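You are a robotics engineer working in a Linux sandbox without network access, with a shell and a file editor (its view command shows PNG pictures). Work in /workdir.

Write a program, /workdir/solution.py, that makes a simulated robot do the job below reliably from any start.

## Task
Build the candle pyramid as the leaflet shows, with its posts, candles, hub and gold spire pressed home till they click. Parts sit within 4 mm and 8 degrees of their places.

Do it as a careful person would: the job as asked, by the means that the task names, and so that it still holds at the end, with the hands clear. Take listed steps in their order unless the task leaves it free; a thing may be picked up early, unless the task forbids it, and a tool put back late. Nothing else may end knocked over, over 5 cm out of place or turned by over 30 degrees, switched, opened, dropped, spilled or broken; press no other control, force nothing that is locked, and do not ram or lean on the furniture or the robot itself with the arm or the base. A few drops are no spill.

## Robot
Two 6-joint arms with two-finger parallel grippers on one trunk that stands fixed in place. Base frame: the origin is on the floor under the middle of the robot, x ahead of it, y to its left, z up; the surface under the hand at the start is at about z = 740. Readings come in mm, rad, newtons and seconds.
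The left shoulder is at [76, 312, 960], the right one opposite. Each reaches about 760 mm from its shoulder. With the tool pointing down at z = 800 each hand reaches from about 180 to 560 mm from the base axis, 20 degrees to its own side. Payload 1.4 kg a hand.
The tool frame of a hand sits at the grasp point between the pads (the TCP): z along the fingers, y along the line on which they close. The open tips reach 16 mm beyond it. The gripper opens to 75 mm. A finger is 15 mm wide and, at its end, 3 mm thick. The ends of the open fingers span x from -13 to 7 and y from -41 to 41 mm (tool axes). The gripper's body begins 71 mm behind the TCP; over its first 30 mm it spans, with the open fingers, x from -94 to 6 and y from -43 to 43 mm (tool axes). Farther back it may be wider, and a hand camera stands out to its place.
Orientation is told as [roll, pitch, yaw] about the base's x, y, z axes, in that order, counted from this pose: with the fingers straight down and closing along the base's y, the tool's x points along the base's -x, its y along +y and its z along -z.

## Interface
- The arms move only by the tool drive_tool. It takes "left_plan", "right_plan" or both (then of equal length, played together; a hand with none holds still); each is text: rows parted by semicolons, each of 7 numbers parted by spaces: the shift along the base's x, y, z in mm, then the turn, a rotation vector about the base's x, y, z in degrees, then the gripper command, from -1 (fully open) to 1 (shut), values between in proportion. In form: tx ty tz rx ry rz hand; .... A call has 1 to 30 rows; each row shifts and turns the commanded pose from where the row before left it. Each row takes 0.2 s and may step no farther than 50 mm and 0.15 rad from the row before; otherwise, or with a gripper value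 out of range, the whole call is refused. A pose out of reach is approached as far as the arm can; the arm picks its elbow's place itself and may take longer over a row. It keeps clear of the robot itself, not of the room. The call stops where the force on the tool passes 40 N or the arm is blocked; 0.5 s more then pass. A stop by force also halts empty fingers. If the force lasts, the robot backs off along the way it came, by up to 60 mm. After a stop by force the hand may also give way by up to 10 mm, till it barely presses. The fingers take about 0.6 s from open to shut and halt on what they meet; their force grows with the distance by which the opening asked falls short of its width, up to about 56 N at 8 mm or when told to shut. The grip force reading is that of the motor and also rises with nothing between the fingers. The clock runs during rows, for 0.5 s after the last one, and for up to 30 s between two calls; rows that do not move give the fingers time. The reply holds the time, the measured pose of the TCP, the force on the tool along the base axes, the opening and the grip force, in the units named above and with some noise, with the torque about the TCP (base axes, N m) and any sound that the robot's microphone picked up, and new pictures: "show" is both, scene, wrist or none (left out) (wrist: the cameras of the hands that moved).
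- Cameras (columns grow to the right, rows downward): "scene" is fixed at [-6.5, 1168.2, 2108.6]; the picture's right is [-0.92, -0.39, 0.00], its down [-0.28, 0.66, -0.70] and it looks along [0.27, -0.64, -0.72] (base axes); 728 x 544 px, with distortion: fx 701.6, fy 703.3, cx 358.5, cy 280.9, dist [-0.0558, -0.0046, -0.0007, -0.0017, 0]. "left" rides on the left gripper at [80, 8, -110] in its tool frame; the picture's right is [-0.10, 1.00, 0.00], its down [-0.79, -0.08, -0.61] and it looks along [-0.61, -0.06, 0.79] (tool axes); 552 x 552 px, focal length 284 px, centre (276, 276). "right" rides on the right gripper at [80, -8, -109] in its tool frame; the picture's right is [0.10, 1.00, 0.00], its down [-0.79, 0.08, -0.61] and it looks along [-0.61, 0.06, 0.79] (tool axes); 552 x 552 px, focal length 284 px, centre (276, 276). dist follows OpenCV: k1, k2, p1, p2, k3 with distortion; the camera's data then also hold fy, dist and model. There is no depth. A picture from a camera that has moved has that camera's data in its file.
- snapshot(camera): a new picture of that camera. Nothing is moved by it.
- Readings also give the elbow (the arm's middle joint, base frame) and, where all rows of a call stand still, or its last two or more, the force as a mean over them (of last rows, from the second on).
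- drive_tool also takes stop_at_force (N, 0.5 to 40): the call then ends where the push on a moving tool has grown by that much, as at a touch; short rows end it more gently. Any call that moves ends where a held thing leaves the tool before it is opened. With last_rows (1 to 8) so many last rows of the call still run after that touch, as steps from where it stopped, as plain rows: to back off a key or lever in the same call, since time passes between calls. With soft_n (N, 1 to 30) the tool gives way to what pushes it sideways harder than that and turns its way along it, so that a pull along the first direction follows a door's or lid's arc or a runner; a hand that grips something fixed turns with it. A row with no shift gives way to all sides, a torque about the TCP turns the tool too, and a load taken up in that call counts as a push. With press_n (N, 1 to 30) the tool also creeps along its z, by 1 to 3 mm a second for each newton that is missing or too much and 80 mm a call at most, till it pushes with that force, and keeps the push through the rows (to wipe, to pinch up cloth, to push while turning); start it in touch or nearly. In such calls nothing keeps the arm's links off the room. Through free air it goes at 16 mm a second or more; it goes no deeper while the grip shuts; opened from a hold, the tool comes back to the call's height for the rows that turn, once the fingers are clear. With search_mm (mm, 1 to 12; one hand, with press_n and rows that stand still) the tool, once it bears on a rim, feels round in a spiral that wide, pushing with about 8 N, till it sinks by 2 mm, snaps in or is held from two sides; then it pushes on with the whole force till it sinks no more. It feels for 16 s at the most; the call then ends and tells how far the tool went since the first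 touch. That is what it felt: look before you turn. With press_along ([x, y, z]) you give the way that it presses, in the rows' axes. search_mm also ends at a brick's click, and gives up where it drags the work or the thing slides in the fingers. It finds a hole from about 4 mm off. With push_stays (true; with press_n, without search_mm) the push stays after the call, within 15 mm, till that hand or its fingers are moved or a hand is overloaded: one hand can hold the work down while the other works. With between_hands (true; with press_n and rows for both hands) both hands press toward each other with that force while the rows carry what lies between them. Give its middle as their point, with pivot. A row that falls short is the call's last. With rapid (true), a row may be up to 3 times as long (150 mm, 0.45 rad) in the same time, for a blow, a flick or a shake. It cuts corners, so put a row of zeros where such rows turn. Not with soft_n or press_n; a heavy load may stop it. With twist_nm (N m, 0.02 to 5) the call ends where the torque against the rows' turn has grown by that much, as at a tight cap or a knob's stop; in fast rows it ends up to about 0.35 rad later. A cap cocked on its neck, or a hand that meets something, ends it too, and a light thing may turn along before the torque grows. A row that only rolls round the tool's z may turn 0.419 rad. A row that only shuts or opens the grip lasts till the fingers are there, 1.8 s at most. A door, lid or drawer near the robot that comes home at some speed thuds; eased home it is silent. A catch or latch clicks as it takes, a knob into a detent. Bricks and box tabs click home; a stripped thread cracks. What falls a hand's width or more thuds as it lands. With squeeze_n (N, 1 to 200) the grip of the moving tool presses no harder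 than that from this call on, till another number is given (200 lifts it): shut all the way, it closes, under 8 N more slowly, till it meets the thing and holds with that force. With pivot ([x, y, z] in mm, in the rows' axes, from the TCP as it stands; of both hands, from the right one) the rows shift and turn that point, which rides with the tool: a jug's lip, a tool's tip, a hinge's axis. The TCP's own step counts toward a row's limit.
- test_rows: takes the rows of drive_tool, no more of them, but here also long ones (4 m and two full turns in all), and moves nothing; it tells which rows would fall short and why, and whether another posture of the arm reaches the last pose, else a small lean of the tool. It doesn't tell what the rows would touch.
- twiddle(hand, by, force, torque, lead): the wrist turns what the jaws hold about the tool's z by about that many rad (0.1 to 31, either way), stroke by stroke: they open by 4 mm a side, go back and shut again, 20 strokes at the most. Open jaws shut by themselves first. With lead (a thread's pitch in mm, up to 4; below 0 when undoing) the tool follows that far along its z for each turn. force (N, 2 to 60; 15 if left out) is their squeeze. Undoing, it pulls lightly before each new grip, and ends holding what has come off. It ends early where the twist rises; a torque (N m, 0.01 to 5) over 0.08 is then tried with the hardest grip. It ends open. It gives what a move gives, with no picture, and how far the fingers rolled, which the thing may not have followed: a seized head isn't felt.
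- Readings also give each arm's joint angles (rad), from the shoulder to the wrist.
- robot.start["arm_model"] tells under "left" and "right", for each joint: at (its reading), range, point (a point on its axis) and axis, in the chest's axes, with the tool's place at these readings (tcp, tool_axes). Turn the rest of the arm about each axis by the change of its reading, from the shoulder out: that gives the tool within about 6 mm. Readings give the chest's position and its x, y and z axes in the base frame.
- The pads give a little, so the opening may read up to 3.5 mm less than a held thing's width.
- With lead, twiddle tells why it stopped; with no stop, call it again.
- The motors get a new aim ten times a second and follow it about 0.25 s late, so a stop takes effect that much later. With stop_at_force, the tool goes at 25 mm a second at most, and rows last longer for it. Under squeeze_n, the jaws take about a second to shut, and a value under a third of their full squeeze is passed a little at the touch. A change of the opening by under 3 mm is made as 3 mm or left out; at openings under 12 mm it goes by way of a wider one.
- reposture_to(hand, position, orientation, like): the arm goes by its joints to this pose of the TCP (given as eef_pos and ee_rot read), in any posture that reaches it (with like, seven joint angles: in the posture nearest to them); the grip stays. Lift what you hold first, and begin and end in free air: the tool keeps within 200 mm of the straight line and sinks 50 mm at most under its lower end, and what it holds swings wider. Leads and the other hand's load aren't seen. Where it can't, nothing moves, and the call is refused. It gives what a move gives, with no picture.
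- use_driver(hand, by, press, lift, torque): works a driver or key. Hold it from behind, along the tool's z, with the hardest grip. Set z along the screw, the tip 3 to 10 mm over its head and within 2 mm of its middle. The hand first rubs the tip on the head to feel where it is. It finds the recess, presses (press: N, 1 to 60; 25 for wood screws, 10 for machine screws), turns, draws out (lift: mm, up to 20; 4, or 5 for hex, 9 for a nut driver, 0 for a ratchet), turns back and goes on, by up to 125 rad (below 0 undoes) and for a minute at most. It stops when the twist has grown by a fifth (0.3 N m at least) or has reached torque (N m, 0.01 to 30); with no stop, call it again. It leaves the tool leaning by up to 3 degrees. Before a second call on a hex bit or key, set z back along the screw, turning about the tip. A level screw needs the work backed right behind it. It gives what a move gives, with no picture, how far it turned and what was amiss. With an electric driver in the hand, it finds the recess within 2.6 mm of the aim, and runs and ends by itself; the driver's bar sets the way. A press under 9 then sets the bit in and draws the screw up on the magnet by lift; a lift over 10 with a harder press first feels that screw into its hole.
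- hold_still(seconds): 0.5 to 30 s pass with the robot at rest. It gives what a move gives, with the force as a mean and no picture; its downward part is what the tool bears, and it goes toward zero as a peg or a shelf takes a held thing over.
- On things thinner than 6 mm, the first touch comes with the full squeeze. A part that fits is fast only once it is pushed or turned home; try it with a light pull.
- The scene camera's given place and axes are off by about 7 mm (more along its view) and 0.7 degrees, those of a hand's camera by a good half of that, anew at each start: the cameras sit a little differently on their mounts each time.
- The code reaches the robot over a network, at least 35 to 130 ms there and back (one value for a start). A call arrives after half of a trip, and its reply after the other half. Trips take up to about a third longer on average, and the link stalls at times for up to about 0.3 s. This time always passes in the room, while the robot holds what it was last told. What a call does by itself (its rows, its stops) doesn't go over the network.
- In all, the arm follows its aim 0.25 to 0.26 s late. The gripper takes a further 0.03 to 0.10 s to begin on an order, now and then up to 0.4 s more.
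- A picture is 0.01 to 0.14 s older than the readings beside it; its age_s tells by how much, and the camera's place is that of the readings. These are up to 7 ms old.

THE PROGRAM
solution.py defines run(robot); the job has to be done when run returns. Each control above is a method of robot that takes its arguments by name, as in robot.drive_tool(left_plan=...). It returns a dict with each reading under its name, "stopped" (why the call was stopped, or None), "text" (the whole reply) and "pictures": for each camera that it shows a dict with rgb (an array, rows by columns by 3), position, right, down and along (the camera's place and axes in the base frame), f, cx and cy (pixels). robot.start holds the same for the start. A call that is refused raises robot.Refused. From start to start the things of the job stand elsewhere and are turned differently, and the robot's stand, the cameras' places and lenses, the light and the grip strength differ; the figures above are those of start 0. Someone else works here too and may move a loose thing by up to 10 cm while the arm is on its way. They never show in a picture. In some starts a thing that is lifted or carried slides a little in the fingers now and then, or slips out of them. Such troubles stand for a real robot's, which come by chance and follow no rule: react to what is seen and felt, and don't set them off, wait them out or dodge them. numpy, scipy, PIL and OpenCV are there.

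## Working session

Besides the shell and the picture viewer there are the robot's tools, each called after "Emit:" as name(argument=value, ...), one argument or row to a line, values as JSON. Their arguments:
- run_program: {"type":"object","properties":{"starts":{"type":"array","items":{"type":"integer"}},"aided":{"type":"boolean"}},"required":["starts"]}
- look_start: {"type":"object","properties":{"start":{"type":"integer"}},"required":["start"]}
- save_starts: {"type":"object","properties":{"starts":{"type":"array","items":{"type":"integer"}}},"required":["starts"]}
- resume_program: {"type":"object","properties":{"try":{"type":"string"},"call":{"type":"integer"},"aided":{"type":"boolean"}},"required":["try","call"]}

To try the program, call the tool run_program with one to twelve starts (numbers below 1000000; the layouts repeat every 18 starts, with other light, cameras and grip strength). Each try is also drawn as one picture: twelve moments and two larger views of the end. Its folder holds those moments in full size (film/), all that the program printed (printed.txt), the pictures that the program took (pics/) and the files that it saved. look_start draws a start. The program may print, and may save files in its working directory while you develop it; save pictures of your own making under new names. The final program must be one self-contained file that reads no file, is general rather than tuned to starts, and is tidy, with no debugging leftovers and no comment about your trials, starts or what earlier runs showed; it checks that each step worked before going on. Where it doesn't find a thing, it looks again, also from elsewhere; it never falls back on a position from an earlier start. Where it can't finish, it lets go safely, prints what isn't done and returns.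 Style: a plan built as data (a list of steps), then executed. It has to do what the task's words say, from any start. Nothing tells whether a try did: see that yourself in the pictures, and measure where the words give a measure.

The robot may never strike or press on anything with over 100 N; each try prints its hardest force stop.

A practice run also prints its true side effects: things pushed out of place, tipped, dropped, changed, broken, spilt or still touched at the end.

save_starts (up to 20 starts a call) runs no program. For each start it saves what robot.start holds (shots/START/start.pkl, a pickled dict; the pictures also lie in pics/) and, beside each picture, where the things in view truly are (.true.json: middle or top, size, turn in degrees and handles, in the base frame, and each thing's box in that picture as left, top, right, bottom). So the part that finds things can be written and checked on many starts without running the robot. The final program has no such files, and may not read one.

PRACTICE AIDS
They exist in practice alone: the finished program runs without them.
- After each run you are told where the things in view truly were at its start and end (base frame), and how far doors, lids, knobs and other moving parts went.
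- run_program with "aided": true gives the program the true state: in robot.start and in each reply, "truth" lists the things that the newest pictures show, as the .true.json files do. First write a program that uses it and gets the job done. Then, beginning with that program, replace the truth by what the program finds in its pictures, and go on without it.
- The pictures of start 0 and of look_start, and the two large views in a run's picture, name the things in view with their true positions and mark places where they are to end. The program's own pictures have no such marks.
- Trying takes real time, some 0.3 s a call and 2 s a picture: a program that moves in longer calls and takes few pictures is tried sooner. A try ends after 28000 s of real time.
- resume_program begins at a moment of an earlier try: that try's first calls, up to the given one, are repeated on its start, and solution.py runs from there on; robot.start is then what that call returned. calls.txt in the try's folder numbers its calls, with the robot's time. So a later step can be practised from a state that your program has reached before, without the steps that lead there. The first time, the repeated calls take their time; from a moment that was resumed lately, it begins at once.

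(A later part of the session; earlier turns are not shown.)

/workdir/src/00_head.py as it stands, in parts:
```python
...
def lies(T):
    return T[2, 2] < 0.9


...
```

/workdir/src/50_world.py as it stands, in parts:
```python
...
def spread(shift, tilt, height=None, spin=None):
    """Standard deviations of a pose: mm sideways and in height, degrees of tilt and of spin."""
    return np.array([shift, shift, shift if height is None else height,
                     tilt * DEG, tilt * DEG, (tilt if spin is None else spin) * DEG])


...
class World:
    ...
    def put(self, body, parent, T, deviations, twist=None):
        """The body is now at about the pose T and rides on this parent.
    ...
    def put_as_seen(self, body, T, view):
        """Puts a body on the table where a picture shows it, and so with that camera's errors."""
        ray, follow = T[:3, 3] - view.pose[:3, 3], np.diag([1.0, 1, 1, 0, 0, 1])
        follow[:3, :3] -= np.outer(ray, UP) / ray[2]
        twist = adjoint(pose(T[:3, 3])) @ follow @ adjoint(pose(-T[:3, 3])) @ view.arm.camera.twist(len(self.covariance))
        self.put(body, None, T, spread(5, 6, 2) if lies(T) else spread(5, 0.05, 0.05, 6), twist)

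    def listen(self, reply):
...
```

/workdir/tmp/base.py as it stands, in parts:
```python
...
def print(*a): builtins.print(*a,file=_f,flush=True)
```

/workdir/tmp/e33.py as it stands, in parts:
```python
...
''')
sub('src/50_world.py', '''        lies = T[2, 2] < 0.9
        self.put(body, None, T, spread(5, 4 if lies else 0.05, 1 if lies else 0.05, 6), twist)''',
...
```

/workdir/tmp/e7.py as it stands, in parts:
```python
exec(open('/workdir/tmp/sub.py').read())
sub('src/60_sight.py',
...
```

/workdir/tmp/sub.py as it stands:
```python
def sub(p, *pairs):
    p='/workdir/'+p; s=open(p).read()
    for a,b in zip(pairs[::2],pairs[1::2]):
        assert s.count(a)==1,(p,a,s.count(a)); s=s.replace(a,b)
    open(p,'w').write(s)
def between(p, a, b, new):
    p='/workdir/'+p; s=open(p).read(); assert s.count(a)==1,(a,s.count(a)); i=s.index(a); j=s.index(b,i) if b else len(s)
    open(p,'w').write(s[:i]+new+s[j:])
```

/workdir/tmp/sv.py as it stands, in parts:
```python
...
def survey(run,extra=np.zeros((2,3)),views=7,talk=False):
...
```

```bash
cd /workdir && cp -r src src_bak_036 && python3 - <<'EOF'
exec(open('/workdir/tmp/sub.py').read())
sub('src/50_world.py',
'''        self.put(body, None, T, spread(5, 6, 2) if lies(T) else spread(5, 0.05, 0.05, 6), twist)
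''',
'''        rough = max(5, np.ptp(body.solid.skin[:, :2], axis=0).max() / 12)
        self.put(body, None, T, spread(5, 6, 2) if lies(T) else spread(rough, 0.05, 0.05, 6), twist)
''')
EOF
cat > tmp/sv2.py <<'EOF'
import sys
_a=sys.argv[1:]
exec(open('/workdir/tmp/sv.py').read().split("if __name__")[0])
cv2.setNumThreads(1)
k,n,size=int(_a[0]),int(_a[1]),float(_a[2])
runs=sorted(os.path.basename(d) for d in glob.glob('/workdir/runs/03[46]_*'))[:n] if len(_a)<4 else _a[3:]
for i,run in enumerate(runs):
    if i%2==k:
        rng=np.random.default_rng(i); extra=np.c_[rng.normal(0,size/3,(2,2)),rng.choice([-1,1],2)*size]
        print(survey(run,extra)[1],extra[:,2],flush=True)
EOF
export OMP_NUM_THREADS=1 OPENBLAS_NUM_THREADS=1; R=$(cd runs; ls -d 036_* 034_start41[89] 034_start42[0-3]); time ( python3 tmp/sv2.py 0 0 0 $R > tmp/o0.txt & python3 tmp/sv2.py 1 0 0 $R > tmp/o1.txt; wait ); sort tmp/o0.txt tmp/o1.txt
```

```text
418 base [497. -47.] 1 chi [13, 7] share 0.83 mends 0 missing [] [-0.  0.]
419 base [463. -39.] -13 chi [13, 7] share 0.79 mends 0 missing [] [-0. -0.]
420 base [469. -52.] -3 chi [3, 2] share 0.82 mends 0 missing [] [-0.  0.]
421 base [461. -40.] 9 chi [7, 9] share 0.83 mends 0 missing [] [-0. -0.]
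422 base [471. -98.] 12 chi [13, 4] share 0.80 mends 0 missing [] [-0.  0.]
423 base [470. -26.] 1 chi [5, 10] share 0.83 mends 0 missing [] [ 0. -0.]
424 base [500. -53.] -19 chi [21, 29] share 0.79 mends 0 missing [] [-0.  0.]
425 base [505. -35.] 8 chi [7, 6] share 0.84 mends 0 missing [] [-0. -0.]
426 base [509. -62.] 14 chi [4, 7] share 0.83 mends 0 missing [] [0. 0.]
427 base [501. -69.] -2 chi [12, 6] share 0.84 mends 1 missing [] [0. 0.]
428 base [461. -52.] -6 chi [3, 8] share 0.81 mends 0 missing [] [0. 0.]
429 base [496. -89.] -2 chi [28, 12] share 0.82 mends 0 missing [] [-0. -0.]
430 base [486. -38.] -13 chi [5, 9] share 0.82 mends 0 missing [] [ 0. -0.]
431 base [468. -78.] 1 chi [7, 14] share 0.83 mends 0 missing [] [-0. -0.]
432 base [452. -49.] 8 chi [9, 3] share 0.84 mends 0 missing [] [-0.  0.]
433 base [468. -67.] 2 chi [9, 6] share 0.84 mends 0 missing [] [0. 0.]
434 base [498. -70.] 10 chi [16, 6] share 0.84 mends 0 missing [] [-0.  0.]
435 base [457. -19.] 1 chi [4, 4] share 0.83 mends 0 missing [] [-0. -0.]
real	3m17.752s
user	6m21.385s
sys	0m0.539s
```

```bash
cd /workdir && wc -l src/*.py && cat mk.sh && cat src/00_head.py src/80_build.py src/90_plan.py src/95_run.py
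```

```text
   109 src/00_head.py
   108 src/10_solid.py
    19 src/15_colours.py
   132 src/20_shapes.py
   150 src/30_view.py
   140 src/40_arm.py
   215 src/50_world.py
    59 src/55_find.py
   218 src/60_sight.py
   201 src/65_moves.py
   100 src/70_grips.py
   138 src/75_seat.py
   521 src/80_build.py
    33 src/90_plan.py
    30 src/95_run.py
  2173 total
#!/bin/bash
# mk.sh N [extra] : development build that does N steps
cd /workdir; cat src/*.py tmp/dev.py > solution.py; echo "STEPS = ${1:-99}" >> solution.py; echo "$2" >> solution.py; python -m py_compile solution.py; rm -rf __pycache__
"""Builds the candle pyramid of the leaflet with two arms.

Every part is a small solid model that is fitted to the edges in the hand cameras' pictures. One
Kalman filter holds the places of all parts and the errors of both arms. The job is the list PLAN:
each step finds its part, picks it, sets it in its seat and checks that it sits.
Lengths are in mm, angles in rad unless a name says otherwise, poses are 4 x 4 matrices.
"""
import re
from contextlib import suppress
from functools import cache

import cv2
import numpy as np
from scipy.linalg import block_diag
from scipy.spatial import ConvexHull, cKDTree

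TABLE = 740.0
UP = np.array([0.0, 0.0, 1.0])
DEG = np.pi / 180
HANDS = ("left", "right")
OTHER_HAND = {"left": "right", "right": "left"}


# ---------------------------------------------------------------- poses

def turn(vector):
    return cv2.Rodrigues(np.asarray(vector, float))[0]


def turn_vector(R):
    skew = np.array([R[2, 1] - R[1, 2], R[0, 2] - R[2, 0], R[1, 0] - R[0, 1]]) / 2
    sine, cosine = np.linalg.norm(skew), (np.trace(R) - 1) / 2
    if sine < 1e-6:
        return skew if cosine > 0 else cv2.Rodrigues(np.array(R))[0].ravel()
    return skew * np.arctan2(sine, cosine) / sine


def pose(position=(0, 0, 0), R=None):
    T = np.eye(4)
    T[:3, 3] = position
    if R is not None:
        T[:3, :3] = R
    return T


def at(x, y, z, yaw=0.0):
    return pose((x, y, z), turn(UP * yaw))


def inverse(T):
    return pose(-T[:3, :3].T @ T[:3, 3], T[:3, :3].T)


def carry(T, points):
    return np.asarray(points, float) @ T[:3, :3].T + T[:3, 3]


def shifted(T, shift):
    return pose(T[:3, 3] + shift, T[:3, :3])


def nudge(six):
    """The pose of a small shift (first three) and turn (last three)."""
    return pose(six[:3], turn(six[3:]))


def gap_between(A, B):
    """Shift and turn from pose A to pose B, in the base frame's axes."""
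    return np.r_[B[:3, 3] - A[:3, 3], turn_vector(B[:3, :3] @ A[:3, :3].T)]


def moved(T, six):
    return pose(T[:3, 3] + six[:3], turn(six[3:]) @ T[:3, :3])


def adjoint(T):
    """Takes a small shift and turn, told in the frame T, to the frame that T is told in."""
    R = T[:3, :3]
    return np.block([[R, np.cross(T[:3, 3], R.T).T], [np.zeros((3, 3)), R]])


def tool_at(position, pitch, yaw=0.0, roll=0.0):
    """A tool pose; with no pitch the fingers point down, with a negative one forward."""
    return pose(position, turn(UP * yaw) @ turn((0, pitch, 0)) @ turn((roll, 0, 0)) @ np.diag([-1.0, 1.0, -1.0]))


def bearing(way):
    return np.arctan2(way[1], way[0])


def heading(T):
    return bearing(T[:2, 0])


def lies(T):
    return T[2, 2] < 0.9


def wrap(angle, period=2 * np.pi):
    return (angle + period / 2) % period - period / 2


def ring(radius, count, first=0.0):
    angles = first + 2 * np.pi * np.arange(count) / count
    return radius * np.c_[np.cos(angles), np.sin(angles)]


def unit(vectors):
    return vectors / np.maximum(np.linalg.norm(vectors, axis=-1, keepdims=True), 1e-9)


# ---------------------------------------------------------------- building

PICK_MARGINS = (7.0, 5.5, 4.0)              # of each open finger from the part, as its neighbours allow
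PLACE_MARGIN, STRADDLE_MARGIN = 3.0, 4.0
RELEASE = 2 * PLACE_MARGIN + 1.5            # by how much the fingers open to let go
ROOMY = 352.0                               # from this x on, the robot's own front does not hinder a grip on a vane

# Views of the table: the point looked at, the distance, the elevation and the turn from the arm's own direction.
SURVEY = [((470, -330), 400, 50, 0), ((500, -120), 430, 44, -12), ((460, -30), 370, 58, 14),
          ((470, 330), 400, 50, 0), ((350, 210), 330, 66, 8), ((500, 120), 430, 44, 12), ((460, 30), 370, 58, -14)]
SEARCH = [((x, side * y), 340, elevation, side * aside) for elevation, aside in ((62, 15), (50, -22))
          for x in (350, 470, 590) for y in (60, 240, 430) for side in (1, -1)]


def viewpoint(arm, target, distance, elevation, side=0.0):
    """The tool pose from which the camera sees a point, well below the fingertips; a flatter one if that is out of reach."""
    azimuth = bearing(target[:2] - arm.foot) + side * DEG
    eye = target - distance * turn(UP * azimuth) @ turn((0, elevation * DEG, 0))[:, 0]
    tool = tool_at(eye, (elevation - 72) * DEG, azimuth) @ pose(-arm.camera.local[:3, 3])
    if elevation > 35 and arm.slack(arm.angles_for(tool)) < 0.02:
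        return viewpoint(arm, target, distance, elevation - 4, side)
    return tool


def cheapest(plans):
    return min(plans, key=lambda plan: plan[0])


class Builder:
    def __init__(self, robot):
        self.world = World(robot.start)
        self.sight, self.moves = Sight(robot, self.world), Moves(robot, self.world)
        self.arms = list(self.world.arms.values())
        self.base, self.rotor = self.world.all(BASE)[0], self.world.all(TURNTABLE)[0]
        self.rack, self.shoved = self.world.all(VANE_RACK)[0], 0.0
        self.active, self.watcher = self.arms[0], None      # the arm that works, and one that is out to watch it
        self.step = self.kept = None                        # the step under way, and a part held through its last trouble

    def begin(self, step):
        self.step, self.kept = step, None
        for arm in self.arms:
            arm.failed = []

    # ------------------------------------------------------------ finding

    def home(self, arm):
        return tool_at((285, np.sign(arm.foot[1]) * 330, 1000), -15 * DEG)

    def nearer(self, point):
        return min(self.arms, key=lambda arm: np.linalg.norm(arm.foot - point[:2]))

    def use(self, arm):
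        """Parks the other arm, if that one is still out."""
        other = self.world.arms[OTHER_HAND[arm.name]]
        if other in (self.active, self.watcher):
            self.moves.travel(other, self.home(other))
        self.active, self.watcher = arm, None

    def stand_by(self, target):
        """Brings the idle hand to where its camera sees a point from the side."""
        arm = self.world.arms[OTHER_HAND[self.active.name]]
        for distance in (290, 330, 370, 410):
            tool = viewpoint(arm, target, distance, 20)
            if arm.slack(arm.angles_for(tool)) > 0.05:
                with suppress(Trouble):
                    self.watcher = arm
                    return self.moves.travel(arm, tool)

    def look(self, arm, part, *needed):
        if self.watcher:
            self.sight.watch(self.watcher, part)
        self.sight.look(arm, part, *needed)

    def missing(self):
        return [body for body in self.world.kit if body.parent is None and not body.found]

    def look_over(self, target, distance, elevation, side):
        """Looks at a point with the nearer hand, or with one that holds a part, and seeks there what is missing."""
        arm = next((arm for arm in self.arms if arm.load), self.nearer(target))
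        self.use(arm)
        self.moves.travel(arm, viewpoint(arm, np.r_[target, TABLE][:3], distance, elevation, side))
        view = self.sight.look(arm)
        for body in self.missing():
            self.seek(view, body)

    def seek(self, view, body):
        """A part that has slipped or been knocked may also be caught over its seat, or lie on its side."""
        step, kind, sight = self.step, body.kind, self.sight
        rack, seat = body.stock
        if rack and sight.confirm(view, body, rack, [rack.pose() @ seat]):
            return
        if step.kind is kind and step.host:
            host = self.world.all(step.host)[0]
            spins = np.arange(-60, 60, 15) * DEG if kind is CROWN else [0]
            guesses = [step.seat] + [step.seat @ at(0, 0, rim, spin) for rim in kind.rims for spin in spins]
            if sight.confirm(view, body, host, [host.pose() @ T for T in guesses]):
                return
        rests = (standing(kind) if kind.stands else []) + (fallen(kind) if kind.rolls and step.action == "fit" else [])
        if rests:
            sight.locate(view, body, rests)

    def calibrate(self, step):
        """Learns how the cameras sit, and brings both hands to their waiting places."""
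        for arm in self.arms:
            self.sight.calibrate(arm)
            self.moves.glide(arm, [arm.angles_for(self.home(arm))])

    def survey(self, step):
        """Looks over the table with both hands."""
        for view in SURVEY:
            self.look_over(*view)
        self.search()

    def search(self):
        """Looks for what is missing from more and more places, beginning where it was last."""
        for body in self.missing():
            last = body.pose()[:2, 3]
            for view in sorted(SEARCH, key=lambda view: np.linalg.norm(view[0] - last) - 6 * view[2]):
                if not body.found:
                    with suppress(Trouble):
                        self.look_over(*view)
            if not body.found:
                raise Trouble(f"the {body.kind.name} is not to be seen")

    # ------------------------------------------------------------ choosing

    def obstacles(self, part):
        return Obstacles(placed(body for body in self.world.parts if body is not part))

    def carry_plan(self, part, start, goal, bound=np.inf):
        """The cheapest (cost, arm, grip) that takes a part from one pose to another."""
        obstacles, kind, best = self.obstacles(part), part.kind, (np.inf, None, None)
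        for arm in self.arms:
            pick, place = Access(arm, kind, start, obstacles, PICK_MARGINS[-1]), Access(arm, kind, goal, obstacles, PLACE_MARGIN)
            cost, grip = best_grip(pick, place, kind.period, min(bound, best[0]))
            best = cheapest([best, (cost, arm, grip)])
        return best

    def place_plan(self, arm, goal):
        """The cost of holding the part, as it lies in the fingers, at the goal, and its best turn there."""
        part, kind = arm.load, arm.load.kind
        spins = np.arange(0, 2 * np.pi - 0.01, kind.period or 5 * DEG)
        choices = np.array([[at(0, 0, 0, spin) @ inverse(part.local) for spin in spins]]), np.zeros(1)
        cost, grip = Access(arm, kind, goal, self.obstacles(part), PLACE_MARGIN, choices).best()
        return cost, grip @ part.local

    def parts_plan(self, parts, goal, bound=np.inf):
        """The cheapest (cost, arm, grip, part) that brings one of the parts to a pose."""
        best = (np.inf, None, None, None)
        for part in parts:
            best = cheapest([best, (*self.carry_plan(part, part.pose(), goal, min(bound, best[0])), part)])
        return best

    def best_rotor_turn(self, parts, host, seat):
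        """The turn of the rotor after which a seat on it is easiest to fill: in line with the arm and the axis.

        A vane's slot lies a little ahead of that line, which leaves reach for turning on to the next one.
        """
        local, axis, best = self.rotor.local, self.rotor.pose()[:2, 3], (AWKWARD + 3, 0.0)
        if parts[0].kind is VANE:
            return wrap(bearing(axis - self.nearer(self.rack.pose()[:2, 3]).foot) + 15 * DEG - heading(host.pose() @ seat))
        for angle in sorted(np.arange(-180, 180, 12) * DEG, key=abs):
            effort = (angle != 0) * 0.5 + abs(angle) / 3
            self.rotor.local = at(0, 0, 0, angle) @ local
            goal = host.pose() @ seat
            cost, arm, _, _ = self.parts_plan(parts, goal, best[0] - effort)
            if arm:
                aslant = bearing(goal[:2, 3] - axis) - bearing(axis - arm.foot)
                best = min(best, (cost + effort + 2 * np.sin(aslant) ** 2, angle))
        self.rotor.local = local
        return best[1]

    def best_shove(self, vanes):
        """How far to push the rack away so that these vanes are easy to grip, short of touching anything else."""
        family = self.world.family(self.rack)
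        others = Obstacles(placed(body for body in self.world.parts if body not in family))
        cloud = np.vstack([carry(T, solid.skin) for solid, T in placed(family)])
        wanted, way = ROOMY - min(vane.pose()[0, 3] for vane in vanes), 0
        while way < wanted and others.tree.query(cloud + self.rack.pose()[:3, 0] * (way + 3))[0].min() > 12:
            way += 3
        return way

    def stops(self, part):
        """Poses on free spots of the table in which the part can be left for a moment, the handiest first."""
        yaws = heading(part.pose()) + np.array([0] if part.kind.headings > 3 else [0, 40, -40]) * DEG
        rests = [at(0, 0, 0, yaw) for yaw in yaws] + (lying(part.kind)[::3] if lies(part.pose()) else [])
        reach = np.linalg.norm(carry(rests[-1], part.solid.skin)[:, :2], axis=1).max()
        spots = np.mgrid[290:620:40, -460:440:40, TABLE:TABLE + 1].reshape(3, -1).T
        room = self.obstacles(part).tree.query(spots + UP * 10)[0] - reach
        costs = np.hypot(spots[:, 0] - 350, spots[:, 1] / 2) / 100 + lack(room, 70, 25)
        return [shifted(T, spots[index]) for index in np.argsort(costs) if room[index] > 15 for T in rests]

    # ------------------------------------------------------------ handling

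    def shake(self, host):
        """After a touch, the host may have slid a little and the rotor may have turned."""
        self.world.loosen(host.chain()[-1], spread(0.4, 0, 0, 0.25))
        if self.rotor in host.chain():
            self.world.loosen(self.rotor, spread(0.15, 0.25, 0, 3))
            self.sight.spun = self.rotor

    def sighted(self, arm, part, grip, planned):
        """The tool's pose for a grip on a part, after a look. It has to be near the planned one."""
        self.sight.look(arm, part)
        goal = part.pose() @ grip
        if np.linalg.norm(gap_between(planned, goal) * (1, 1, 1, 60, 60, 60)) > 16:
            raise Trouble(f"the {part.kind.name} has been moved")
        return goal

    def reach(self, arm, part, grip, opening):
        """Brings the open fingers down on both sides of a part."""
        moves, kind = self.moves, part.kind
        self.use(arm)
        arm.opening = min(opening, OPENING)
        planned = part.pose() @ grip
        moves.travel(arm, shifted(planned, UP * hover_height(kind, part.pose(), planned)))
        goal = self.sighted(arm, part, grip, planned)
        moves.line(arm, shifted(goal, UP * 40), shifted(goal, UP * 14))
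        goal = self.sighted(arm, part, grip, goal)
        moves.settle(arm, shifted(goal, UP * 14), (2.8, 2.8, 8))
< truncated lines 352-406 >
...        self.world.put(part, None, at(*part.pose()[:2, 3], TABLE, heading(part.pose())), spread(2, 0.05, 0.05, 2))

    def relay(self, parts, goal):
        """Takes one of the parts to a place on the table from which a hand can bring it to the goal."""
        best = (2 * AWKWARD, None)
        for rank, stop in enumerate(T for T in self.stops(parts[0]) if parts[0].kind.stands or lies(T)):
            if best[0] < 3 + rank / 10:
                break
            onward = self.carry_plan(parts[0], stop, goal, min(AWKWARD, best[0] - 0.5))[0]
            if onward < np.inf:
                cost, *plan = self.parts_plan(parts, stop, best[0] - onward)
                best = cheapest([best, (cost + onward, *plan, stop)])
        if best[1]:
            _, arm, grip, part, stop = best
            self.pick(arm, part, grip)
            self.set_down(arm, stop)

    def shove(self, way):
        """Slides the vane rack along its own x, with both open fingers against one of its long sides."""
        moves, rack, side = self.moves, self.rack, np.sign(way)
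        arm = self.nearer(rack.pose()[:2, 3])
        touch = tool_at((RACK_SIDES[0] - 21 if way > 0 else RACK_SIDES[1] + 7, 0, 21), 0)
        self.use(arm)
        arm.opening = OPENING
        moves.travel(arm, rack.pose() @ at(-7 * side, 0, 60) @ touch)
        self.sight.look(arm, rack)
        moves.line(arm, rack.pose() @ at(-7 * side, 0, 60) @ touch, rack.pose() @ at(-7 * side, 0, 0) @ touch)
        before, lead = rack.pose(), 0.0
        for _ in range(2):
            moves.line(arm, before @ at(way + lead, 0, 0) @ touch, stride=5, free=False)
            made, _, lifted = (inverse(before) @ arm.pose() @ inverse(touch))[:3, 3]
            made -= 0.9 * lifted * (way > 0)    # the fingers' slanting edges ride up
            lead = np.clip(way - made, -30, 30)
        rack.local, self.shoved = before @ at(made, 0, 0), self.shoved + made
        self.world.loosen(rack, spread(3, 0, 0, 2))
        moves.line(arm, *(rack.pose() @ at(-9 * side, 0, height) @ touch for height in (3, 60)))
        self.sight.look(arm, rack)

    def misfit(self, part, host, seat):
        """By how much a part is aside from its seat, above it, and tilted. The crown plate's holes count, too."""
        gap = gap_between(alike(part.kind, host.pose() @ seat, part.pose()), part.pose())
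        holes = (part.kind is CROWN) * gap[5] * HOLES[0, 0]
        return np.linalg.norm([*gap[:2], holes]), gap[2], np.linalg.norm(gap[3:5])

    def turn_rotor(self, yaw, tolerance):
        """Turns the turntable, with all that it carries, to this angle on the base."""
        for _ in range(8):
            wanted = wrap(yaw - heading(self.rotor.local))
            if abs(wanted) < tolerance:
                return
            strokes = int(abs(wanted) / (95 * DEG)) + 1
            plans = (self.stroke_plan(wanted / count) for count in (strokes, strokes + 1, 2 * strokes + 2))
            plan = next((plan for plan in plans if plan[0] < AWKWARD), None)
            if plan is None:
                raise Trouble("no hand can turn the turntable")
            self.stroke(*plan[1:])
        raise Trouble("the turntable does not turn as it should")

    def stroke_plan(self, angle):
        """The cheapest (cost, arm, grip, handle, way to hold it, angle) that turns the rotor by this angle."""
        vanes, hubs = ([body for body in self.world.all(kind) if body.seat] for kind in (VANE, HUB))
        handles = [(vane, way) for vane in vanes for way in STRADDLES] or [(body, body.kind) for body in hubs or [self.rotor]]
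        local, plans = self.rotor.local, []
        for handle, way in handles:
            ends = []
            for self.rotor.local in (local @ at(0, 0, 0, angle), local):
                obstacles = self.obstacles(handle)
                ends.append([Access(arm, way, handle.pose(), obstacles, PLACE_MARGIN + 1) for arm in self.arms])
            for arm, end, start in zip(self.arms, *ends):
                cost, grip = best_grip(start, end, 2 * np.pi)
                plans.append((cost + 1.5 * (arm is not self.active), arm, grip, handle, way, angle))
        return cheapest(plans)

    def stroke(self, arm, grip, handle, way, angle):
        """Takes the rotor round by a handle. A vane is only straddled, so that nothing tugs at the shaft."""
        moves, rotor = self.moves, self.rotor
        touch, lag = np.sign(angle) * np.array(STRADDLES.get(way, (0, 0))) * DEG
        if way in STRADDLES:
            self.reach(arm, handle, grip, way.width + 2 * STRADDLE_MARGIN)
        else:
            self.take(arm, handle, grip)
        axis, tool = pose(rotor.pose()[:3, 3]), arm.pose()
        steps = np.linspace(0, angle + lag, int(abs(angle + lag) / (6 * DEG)) + 2)[1:]
        moves.line(arm, *(axis @ at(0, 0, 0, a) @ inverse(axis) @ tool for a in (*steps, angle + lag - touch)), free=False)
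        rotor.local = rotor.local @ at(0, 0, 0, gap_between(tool, arm.pose())[5] - lag + touch)
        self.shake(rotor)
        if way not in STRADDLES:
            moves.relax(arm)
            moves.grip(arm, arm.gap + RELEASE)
        moves.rise(arm, hover_height(handle.kind, handle.pose(), arm.pose()))
        self.sight.look(arm, handle)

    def spare(self, kind):
        """The parts of a kind that are still to be fitted; one that has fallen or is on the pyramid goes first."""
        parts = [body for body in self.world.all(kind) if not body.seat]
        return [body for body in parts if self.base in body.chain() or lies(body.pose())] or parts

    def fetch(self, step, host):
        """Picks up a part in such a way that it can be brought to the step's seat."""
        parts = self.spare(step.kind)
        if self.rotor in host.chain() and step.seat[:2, 3].any() and not lies(parts[0].pose()):
            self.aim(step)
        cost = self.parts_plan(parts, host.pose() @ step.seat)[0]
        if cost > 2.5 and parts[0].parent is self.rack and (way := self.best_shove(parts)) > 8:
            self.shove(way)
        elif cost > AWKWARD:
            self.relay(parts, host.pose() @ step.seat)
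        cost, arm, grip, part = self.parts_plan(parts, host.pose() @ step.seat)
        if cost == np.inf:
            raise Trouble(f"no hand can bring the {step.kind.name} to its seat")
        self.pick(arm, part, grip)

    def bring(self, step, host):
        """Sets the held part, or else one that is fetched, in the step's seat. Returns that part."""
        if not self.active.load:
            self.fetch(step, host)
        arm, part = self.active, self.active.load
        cost, spin = self.place_plan(arm, host.pose() @ step.seat)
        if cost == np.inf:
            self.put_aside(arm)
            raise Trouble(f"the {part.kind.name} lay badly in the fingers")
        seating = Seating(self, arm, host, step.seat @ spin)
        seating.insert()
        seating.bottom_out()
        self.let_go(arm, host)
        return part

    def press_down(self, part, host, seat):
        """Takes hold of a part that is in its seat but not at the bottom of it, and works it down."""
        cost, arm, grip = self.carry_plan(part, part.pose(), part.pose())
        if cost == np.inf:
            raise Trouble(f"no hand can get at the {part.kind.name}")
        self.hold(arm, part, grip)
        Seating(self, arm, host, alike(part.kind, seat, inverse(host.pose()) @ part.pose())).bottom_out()
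        self.let_go(arm, host)

    def press_on(self, part, spot):
        """Presses on a spot of a part with the shut fingers, harder and harder till something snaps."""
        world, moves, obstacles = self.world, self.moves, self.obstacles(part)
        cost, grip, arm = cheapest((*Access(arm, SPOT, part.pose() @ spot, obstacles, 0).best(), arm) for arm in self.arms)
        if cost == np.inf:
            return
        self.use(arm)
        arm.opening, popped = 0.0, world.popped
        moves.travel(arm, part.pose() @ spot @ at(0, 0, 20) @ grip)
        self.sight.look(arm, part)
        moves.swoop(arm, part.pose() @ spot @ at(0, 0, 3) @ grip, 10)
        moves.line(arm, shifted(arm.pose(), -UP * 5), stride=2, free=False)
        for force in PRESS[:-1]:
            if world.popped == popped:
                moves.push(arm, force, LOWEST_CORNER)
        moves.relax(arm)
        moves.rise(arm, 15)

    def is_home(self, part, host, seat):
        aside, height, tilt = self.misfit(part, host, seat)
        return self.world.clicked() if part.kind.click else np.hypot(aside, height) < 3.2 and tilt < 15 * DEG

    def put_aside(self, arm):
        """Sets the held part back in its rack, or else on a free spot of the table."""
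        rack, seat = arm.load.stock
        cost, spin = self.place_plan(arm, rack.pose() @ seat) if rack else (np.inf, None)
        if cost < AWKWARD:
            Seating(self, arm, rack, seat @ spin).insert()
            self.let_go(arm, rack)
            return
        stop = next((T for T in self.stops(arm.load) if self.place_plan(arm, T)[0] < 4), None)
        if stop is None:
            raise Trouble(f"there is no place to put the {arm.load.kind.name} down")
        self.set_down(arm, stop)

    # ------------------------------------------------------------ the steps

    def aim(self, step):
        """Turns the rotor so that the step's seat is easy to fill."""
        angle = self.best_rotor_turn(self.spare(step.kind), self.world.all(step.host)[0], step.seat)
        self.turn_rotor(heading(self.rotor.local) + angle, 11 * DEG)

    def fit(self, step):
        """Fetches a part and sets it in its seat. One that is in there already is not lifted, only pressed down."""
        world, kind = self.world, step.kind
        host, part = world.all(step.host)[0], self.spare(kind)[0]
        aside, height, tilt = self.misfit(part, host, step.seat)
        if self.active.load or aside > 6 or not -6 < height < kind.rims[-1] - 3 or tilt > 20 * DEG:
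            part = self.bring(step, host)
        elif not self.is_home(part, host, step.seat):
            self.press_down(part, host, step.seat)
        if not self.is_home(part, host, step.seat):
            raise Trouble(f"the {kind.name} is not home", part)
        part.seat, seat = step, host.pose() @ step.seat
        spin = wrap(heading(inverse(seat) @ part.pose()), kind.period or 1e-6)
        world.put(part, host, seat @ at(0, 0, 0, spin), spread(0.15, 0.1, 0.3, 2) if kind.click else spread(0.4, 0.7, 0.4, 2))

    def replace(self, step):
        """Draws the vane rack back to where it stood."""
        if self.shoved > 15:
            self.shove(-self.shoved)

    def align(self, step):
        self.turn_rotor(heading(step.seat), 3.5 * DEG)

    def finish(self, step):
        """Leaves the hands empty and clear of the work."""
        self.moves.retreat(self.active, 30)
        self.use(self.active)
        if self.active.load:
            self.put_aside(self.active)
        self.moves.travel(self.active, self.home(self.active))

    def secure(self):
        """If a post has been levered out of its fit, presses on the crown plate over one post after the other."""
        crown = self.world.all(CROWN)[0]
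        for spot in OVER_POSTS:
            if self.world.popped and crown.seat and not self.active.load:
                self.press_on(crown, spot)

    def recover(self, suspect):
        """Gets the hand clear, takes another look at the suspect, and finds what has been lost.

        A part that is still in the hand after two troubles is put aside, to be gripped anew.
        """
        arm = self.active
        arm.failed.append(arm.bound_for)
        self.moves.relax(arm)
        if arm.load and arm.gap < arm.load.kind.width - 7:
            suspect, arm.load = arm.load, None
            self.world.lose(suspect)
        if not arm.load and arm.opening == 0:
            self.moves.grip(arm, max(arm.gap + 8, 30))
        self.moves.retreat(arm, 50)
        if suspect and suspect is not arm.load:
            place = suspect.pose()[:3, 3].clip((300, -480, TABLE), (620, 420, TABLE + 120))
            self.shake(suspect)
            if suspect.parent is None and suspect.kind.rolls:
                self.world.lose(suspect)
            self.look_over(place, 340, 55, 0)
            for body in suspect.chain()[::-1]:
                share, count = merit(self.sight.quality, [body])
                if not body.seat and share < SURE and (body is suspect or count >= 40):
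                    self.world.lose(body)
                    break
        self.search()
        self.kept = None if arm.load is self.kept else arm.load
        if arm.load and not self.kept:
            self.put_aside(arm)


# ---------------------------------------------------------------- the plan

class Step:
    """An action of the builder. To fit is to set a part of some kind in a seat on its host."""

    def __init__(self, action, kind=None, host=None, seat=np.eye(4)):
        self.action, self.kind, self.host, self.seat = action, kind, host, seat

    def __str__(self):
        return f"{self.action} the {self.kind.name}" if self.kind else self.action


HUB_SEAT = at(0, 0, SHAFT_TOP, 30 * DEG)
VANE_SEATS = [at(0, 0, HUB_TOP, k * 60 * DEG) @ at(SLOT, 0, 0) @ IN_SLOT for k in (1, 2, 3, 4, 5, 0)]
PLAN = [
    Step("calibrate"),
    Step("survey"),
    Step("fit", TURNTABLE, BASE, at(0, 0, WASHER_TOP, -40 * DEG)),
    Step("fit", TOADSTOOL, TURNTABLE, at(*PEGS[1], DISC_TOP)),
    *(Step("fit", FIR, TURNTABLE, at(*PEGS[k], DISC_TOP)) for k in (0, 2)),
    Step("aim", VANE, TURNTABLE, HUB_SEAT @ VANE_SEATS[0]),
    *(Step("fit", POST, BASE, at(*HOLES[k], BASE_TOP)) for k in (2, 0, 1)),
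    *(Step("fit", CANDLE, BASE, at(*CUPS[k], 21.6)) for k in (2, 0, 1)),
    Step("fit", CROWN, BASE, at(0, 0, BASE_TOP + POST_TOP)),
    Step("fit", HUB, TURNTABLE, HUB_SEAT),
    *(Step("fit", VANE, HUB, seat) for seat in VANE_SEATS),
    Step("replace", VANE_RACK),
    Step("fit", SPIRE, HUB, at(0, 0, HUB_TOP)),
    Step("align", TURNTABLE),
    Step("finish"),
]


TRIES = 8


def carry_out(builder, step):
    """Does one step; after a trouble it recovers and tries again. Returns the trouble that it gave up on."""
    trouble = None
    builder.begin(step)
    for _ in range(TRIES):
        try:
            if trouble:
                builder.recover(getattr(trouble, "suspect", None))
            builder.secure()
            getattr(builder, step.action)(step)
            return None
        except (Trouble, builder.moves.robot.Refused) as error:
            trouble = error
            print(f"{step}: {error}")
    return trouble


def run(robot):
    builder = Builder(robot)
    for index, step in enumerate(PLAN):
        if carry_out(builder, step):
            print("Not done: " + ", ".join(map(str, PLAN[index:])))
            carry_out(builder, Step("finish"))
            return
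    print("Not done: a post is not home." if builder.world.popped else "The pyramid is built.")
```

```bash
cd /workdir && cat src/65_moves.py src/70_grips.py
```

```text
# ---------------------------------------------------------------- moving

RUN_UP = 0.011
FLEX = 0.2                              # mm per newton
GREATEST_LAG = np.array([120, 0.34])    # shift and turn of the tool behind its command, short of counting as blocked


def gripper_points(opening):
    """Points on the fingers and on the rest of the gripper, in the tool's frame."""
    fingers = [finger.skin[::3] + (0, side * opening / 2, 0) for side, finger in zip((1, -1), FINGERS)]
    return np.vstack(fingers), np.vstack([PALM.skin, CAMERA.skin])


class Obstacles:
    """The table, the robot's front and the surfaces of some (solid, pose) pairs."""

    def __init__(self, solids):
        self.tree = cKDTree(np.vstack([carry(T, solid.skin) for solid, T in solids] + [np.zeros((1, 3))]))

    def clearance(self, points, enough=25.0):
        x, _, z = points.T
        front = np.maximum(x - 150, np.minimum(z - 842, x - 112))
        return min(self.tree.query(points, distance_upper_bound=enough)[0].min(), z.min() - TABLE, front.min(), enough)


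def placed(bodies):
    return [(body.solid, body.pose()) for body in bodies]


class Moves:
    """Drives the arms. Friction leaves each joint short of its command, so commands lead by as much."""

    def __init__(self, robot, world):
        self.robot, self.world = robot, world

    def send(self, arm, commands):
        """Plays a list of joint commands, one row each, or more where a step is too long."""
        rows, last, grip = [], arm.forward(arm.command)[0], 1 - 2 * arm.opening / OPENING
        for command in commands:
            T = arm.forward(command)[0]
            step = gap_between(last, T)
            count = int(max(np.linalg.norm(step[:3]) / 48, np.linalg.norm(step[3:]) / 0.145)) + 1
            rows += [" ".join(f"{x:.4f}" for x in (*step[:3] / count, *step[3:] / count / DEG, grip))] * count
            last = T
        for first in range(0, len(rows), 30):
            reply = self.robot.drive_tool(**{arm.name + "_plan": ";".join(rows[first:first + 30])})
            self.world.take(reply)
            self.world.listen(reply)
            if reply["stopped"] or "out of reach" in reply["text"]:
                arm.halt()
                raise Trouble(f"the {arm.name} arm stopped short")
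        arm.command = commands[-1]

    def glide(self, arm, path, stride=40.0, free=True):
        """Goes through these joint readings. In free air it learns by how much the joints trail."""
        commands, last, run, trail = [arm.command], arm.angles, np.zeros(6), arm.trail(path[-1])
        for goal in path:
            way = goal - last
            moving = abs(way) > 0.0008
            run = np.where(moving & (way * run < 0), 0, run) + way * moving
            lead = np.choose(run > 0, trail)
            length = np.linalg.norm(gap_between(arm.forward(last)[0], arm.forward(goal)[0])[:3])
            count = int(max(length, 350 * abs(way).max()) / stride) + 1
            for k in range(0 if len(commands) == 1 else 1, count + 1):
                commands.append(np.where(run != 0, last + way * k / count - lead, commands[-1]))
            last = goal
        self.send(arm, commands[1:] + commands[-1:])
        if free and abs(arm.angles - last).max() > 0.08:
            raise Trouble(f"the {arm.name} arm did not get there")
        if free:
            arm.learn(run)

    def line(self, arm, *goals, stride=15.0, free=True):
        """Goes along straight lines through these true poses of the tool."""
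        path, T = [], arm.pose()
        for goal in goals:
            step = gap_between(T, goal)
            count = int(max(np.linalg.norm(step[:3]), 150 * np.linalg.norm(step[3:])) / stride) + 1
            path += [arm.angles_for(moved(T, step * (k + 1) / count)) for k in range(count)]
            T = goal
        if arm.slack(np.array(path)).min() < -0.1:
            raise Trouble(f"the {arm.name} arm does not reach")
        self.glide(arm, path, 1.5 * stride, free)

    def rise(self, arm, height):
        self.line(arm, shifted(arm.pose(), UP * height))

    def retreat(self, arm, height):
        """Goes up, and as much toward the arm's foot as it has to."""
        inward = np.r_[unit(arm.foot - arm.pose()[:2, 3]), 0]
        goals = [shifted(arm.pose(), height * way) for way in (UP, UP + 0.5 * inward, 0.6 * UP + inward, 0.5 * UP, 0.1 * UP)]
        slacks = [min(arm.slack(arm.angles_for(goal)), 0.05) for goal in goals]
        self.line(arm, goals[np.argmax(slacks)], free=False)

    def swoop(self, arm, goal, height):
        """Comes straight down to the goal from a height. Joints that hardly share in that get a run-up before."""
        low, middle, high = (arm.angles_for(shifted(goal, UP * level)) for level in (0, height, height + 6))
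        idle = abs(low - middle) < 0.005
        low[idle] = middle[idle] = (0.65 * low + 0.35 * middle)[idle]
        start = middle - np.where(low < middle, -1, 1) * np.maximum(abs(high - middle), RUN_UP)
        lift = [arm.angles_for(shifted(arm.pose(), UP * 0.8 * height))] if arm.pose()[2, 3] < goal[2, 3] + 0.6 * height else []
        self.glide(arm, lift + [start, middle, low], 7.0)

    def settle(self, arm, goal, tolerances):
        """Comes down anew till the tool rests near the goal. Returns how far off it stays, in tolerances."""
        aim = goal
        for attempt in range(4):
            miss = gap_between(goal, arm.pose())[:3]
            if np.linalg.norm(miss / tolerances) < 1 or attempt == 3:
                return np.linalg.norm(miss / tolerances)
            aim = shifted(aim, -np.clip(0.5 * miss, -2, 2) * (attempt > 0))
            self.swoop(arm, aim, 10)

    def bear(self, arm, angles, force, point):
        """The command with which the arm, held at these readings, pushes with a force at a point of the tool."""
        T, jacobian, _ = arm.forward(angles)
        torque = jacobian.T @ np.r_[force, np.cross(T[:3, :3] @ point, force)]
        give, (down, up) = torque / STIFFNESS, arm.trail(angles)
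        share = np.clip(0.5 + give / (down - up), 0, 1)
        give /= max(1, *np.linalg.norm((jacobian @ give).reshape(2, 3), axis=1) / GREATEST_LAG)
        return angles + give - share * up - (1 - share) * down

    def ramp(self, arm, *commands):
        """Goes through these commands in small steps, and rests at the last."""
        rows = [arm.command]
        for command in commands:
            rows += list(np.linspace(rows[-1], command, int(abs(command - rows[-1]).max() / 0.025) + 2)[1:])
        self.send(arm, rows[1:] + rows[-1:])

    def push(self, arm, force, point):
        """Presses straight down where the tool is. Something has to bear it."""
        with suppress(Trouble):
            self.ramp(arm, self.bear(arm, arm.angles, -UP * force, point))

    def relax(self, arm):
        """Stops pushing. Under load the readings lie deeper than the tool does."""
        angles = arm.angles_for(shifted(arm.pose(), UP * FLEX * np.clip(arm.force[2] - 2, 0, 25)))
        with suppress(Trouble):
            self.ramp(arm, self.bear(arm, angles, np.zeros(3), np.zeros(3)))

    def coax(self, arm, point, depth):
        """Leans straight down, which slides a part down a chamfer, and then aims that much deeper."""
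        lean, drop = (arm.angles_for(shifted(arm.pose(), -UP * way)) for way in (1, depth))
        lean = self.bear(arm, lean, -UP * 3.0, point)
        self.ramp(arm, lean, lean, self.bear(arm, drop, -UP * 0.4, point))

    def grip(self, arm, opening):
        arm.opening = min(opening, OPENING)
        self.send(arm, [arm.command])

    def travel(self, arm, goal):
        """Goes to a pose by the shortest of some arched ways that keeps clear of everything."""
        world, arm.bound_for = self.world, goal
        other = world.arms[OTHER_HAND[arm.name]]
        things = [body for body in world.parts if body is not arm.load] + other.fingers + [other.palm]
        obstacles = Obstacles(placed(things) + [(CAMERA, other.pose())])
        cloud = np.vstack(gripper_points(max(arm.opening, arm.gap)))[::2]
        if arm.load:
            cloud = np.vstack([cloud, carry(arm.load.local, arm.load.solid.skin[::3])])
        ends = (arm.pose(), goal)
        room = [obstacles.clearance(carry(T, cloud)) for T in ends]
        farthest = max(LEAFLET, *(beyond(carry(T, cloud)) for T in ends)) + 5

        def arch(T, height):
            inward = np.r_[unit(arm.foot - T[:2, 3]), 0]
            levels = sorted({0, min(height, 70), height})
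            return [arm.angles_for(shifted(T, UP * level + inward * 0.7 * max(0, level - 70))) for level in levels]

        def shortfall(path):
            worst = 0.0
            for a, b in zip(path, path[1:]):
                for angles in np.linspace(a, b, int(abs(b - a).max() / 0.04) + 2)[1:]:
                    T = arm.pose_at(angles)
                    points = carry(T, cloud)
                    need = min(24, *(r - 2 + 0.25 * np.linalg.norm((T - end)[:3, 3]) for r, end in zip(room, ends)))
                    worst = max(worst, need - obstacles.clearance(points), beyond(points) - farthest)
                    if worst > 12:
                        return worst
            return worst

        ups, downs = ([arch(T, height) for height in (0, 35, 70, 120, 180, 240)] for T in ends)
        paths = [np.array(up + down[::-1]) for up in ups for down in downs]
        paths = [path for path in paths if arm.slack(path[1:]).min() > -0.02]
        best = (12, None)
        for path in sorted(paths, key=lambda path: np.linalg.norm(np.diff(path, axis=0), axis=1).sum()):
            best = min(best, (shortfall(path), path), key=lambda pair: pair[0])
            if best[0] <= 0:
                break
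        if best[1] is None:
            raise Trouble(f"the {arm.name} arm finds no clear way")
        self.glide(arm, best[1][1:])


LEAFLET = 650.0


def beyond(points):
    """How far the points reach toward the leaflet, which leans back behind the work."""
    return np.max(points[:, 0] - 0.25 * (points[:, 2] - TABLE) - 2 * np.maximum(abs(points[:, 1] + 100) - 300, 0))


# ---------------------------------------------------------------- choosing grips

PITCHES = np.array([15, 22, 30, 37, 44, 50, 56, 62]) * DEG
ACROSS = np.array([(56, 0), (62, 0), (75, 0), (90, 0), (110, 0), (122, 0), (134, 0),
                   (60, 180), (75, 180), (90, 180), (120, 180)]) * DEG      # for a part that has fallen over: pitch, roll
LOWEST_CORNER, TIP = np.array([6.5, 0.0, 16.0]), np.array([1.4, 0.0, 16.0])
AWKWARD = 9.0       # the cost of a move from which on another way is sought


@cache
def grips(kind):
    """Tool poses in a part's frame, by hold and pitch and then by heading, and a cost for each."""
    tools, costs = [], []
    for rank, (forward, height) in enumerate(kind.holds):
        choices = [(tool_at((forward - 1, 0, height), -pitch) @ pose(-LOWEST_CORNER), steepness(kind, pitch))
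                   for pitch in PITCHES]
        if kind.rolls:
            tip = pose(UP * max(4.5, kind.width / 6) - TIP)
            choices += [(tool_at(UP * (height + 7), -pitch) @ at(0, 0, 0, roll) @ tip, 1.5) for pitch, roll in ACROSS]
        for tool, cost in choices:
            foot = carry(inverse(tool), -UP * 10) - (80, 0, -110)
            aslant = np.arccos(unit(foot) @ (-0.61, 0, 0.79))
            tools.append([at(0, 0, 0, np.pi * (2 * k / kind.headings + (forward < 0))) @ tool for k in range(kind.headings)])
            costs.append(kind.step * rank + cost + min(lack(-aslant, -32 * DEG, 12 * DEG), 3))
    return np.array(tools), np.array(costs)


def steepness(kind, pitch):
    """The cost of a pitch. The flatter the fingers lie, the more a push down goes sideways."""
    return 0.4 * ((pitch - 35 * DEG) / (25 * DEG)) ** 2 + (kind.click and kind.gentle) * lack(-pitch, -37 * DEG, 9 * DEG)


def lack(value, enough, scale):
    return (np.maximum(enough - value, 0) / scale) ** 2


def hover_height(kind, T, tool):
    """How far over its grip the hand has to be for the fingertips to clear the part."""
    return max(45.0, carry(T, kind.solid.skin)[:, 2].max() - tool[2, 3] + 36)


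class Access:
    """The cost for an arm of each grip on a part that has the pose T. Collisions are checked on demand."""

    def __init__(self, arm, kind, T, obstacles, margin, choices=None):
        self.pose, self.obstacles, self.own = T, obstacles, Obstacles([(kind.solid, T)])
        self.grips, costs = choices or grips(kind)
        self.fingers, self.body = gripper_points(min(kind.width + 2 * margin, OPENING))
        error = arm.effects @ arm.errors
        tools = pose(-error[:3]) @ T @ self.grips
        tools[..., :3, :3] = turn(-error[3:]) @ tools[..., :3, :3]
        angles, over = arm.solve(tools), arm.solve(pose(UP * 70) @ tools @ pose(R=turn((0, kind.lean, 0))))
        slack = np.minimum(arm.slack(angles), arm.slack(over) + 0.04)
        self.cost = costs[:, None] + 2 * lack(slack, 0.3, 0.25) + lack(slack, 0.08, 0.03)
        self.cost += 0.6 * (angles[..., 4] - np.pi / 2) ** 2 + 0.2 * angles[..., 5] ** 2
        pitch = np.arccos(-self.grips[..., 2, 2].clip(-1, 1))
        self.cost += AWKWARD * (T[2, 3] > TABLE + 50) * (pitch != pitch.clip(*kind.pitches))
        for failed in arm.failed:
            near = np.linalg.norm(tools[..., :2, 3] - failed[:2, 3], axis=-1) < 30
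            self.cost += 3 * near * np.exp(((tools[..., :3, :3] * failed[:3, :3]).sum((-1, -2)) - 3) / (13 * DEG) ** 2)
        self.cost[(slack < (0 if choices else 0.06)) | (tools[..., 2, 2] > -0.2)] = np.inf
        self.checked = np.zeros(self.cost.shape, bool)

    def check(self, index):
        if self.checked[index]:
            return
        self.checked[index] = True
        tool = self.pose @ self.grips[index]
        fingers, body = carry(tool, self.fingers), carry(tool, self.body)
        near = self.obstacles.clearance(np.vstack([fingers + UP * lift for lift in (0, 8, 20)]), 8)
        others = (self.obstacles.clearance(body + UP * lift) for lift in (0, 25, 50))
        far = near > 0.8 and min(self.own.clearance(body) + 4, *others)
        self.cost[index] += np.inf if far < 7 else lack(near, 7, 5) + 2 * lack(far, 22, 14)

    def best(self):
        while True:
            index = np.unravel_index(self.cost.argmin(), self.cost.shape)
            if self.checked[index] or self.cost[index] == np.inf:
                return self.cost[index], self.grips[index]
            self.check(index)


def best_grip(pick, place, period, bound=np.inf):
    """The cost of the cheapest grip that suits both ends, and that grip. From the bound on, a cost counts as endless."""
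    rows, headings = pick.cost.shape
    stride = max(1, round(headings * period / (2 * np.pi)))
    while True:
        alike = place.cost.reshape(rows, -1, stride)
        total = pick.cost + np.tile(alike.min(1), headings // stride)
        row, side = np.unravel_index(total.argmin(), total.shape)
        other = alike[row, :, side % stride].argmin() * stride + side % stride
        if total.min() >= bound:
            return np.inf, None
        if pick.checked[row, side] and place.checked[row, other]:
            return total.min(), pick.grips[row, side]
        place.check((row, other))
        if place.cost[row, other] < np.inf:
            pick.check((row, side))
```

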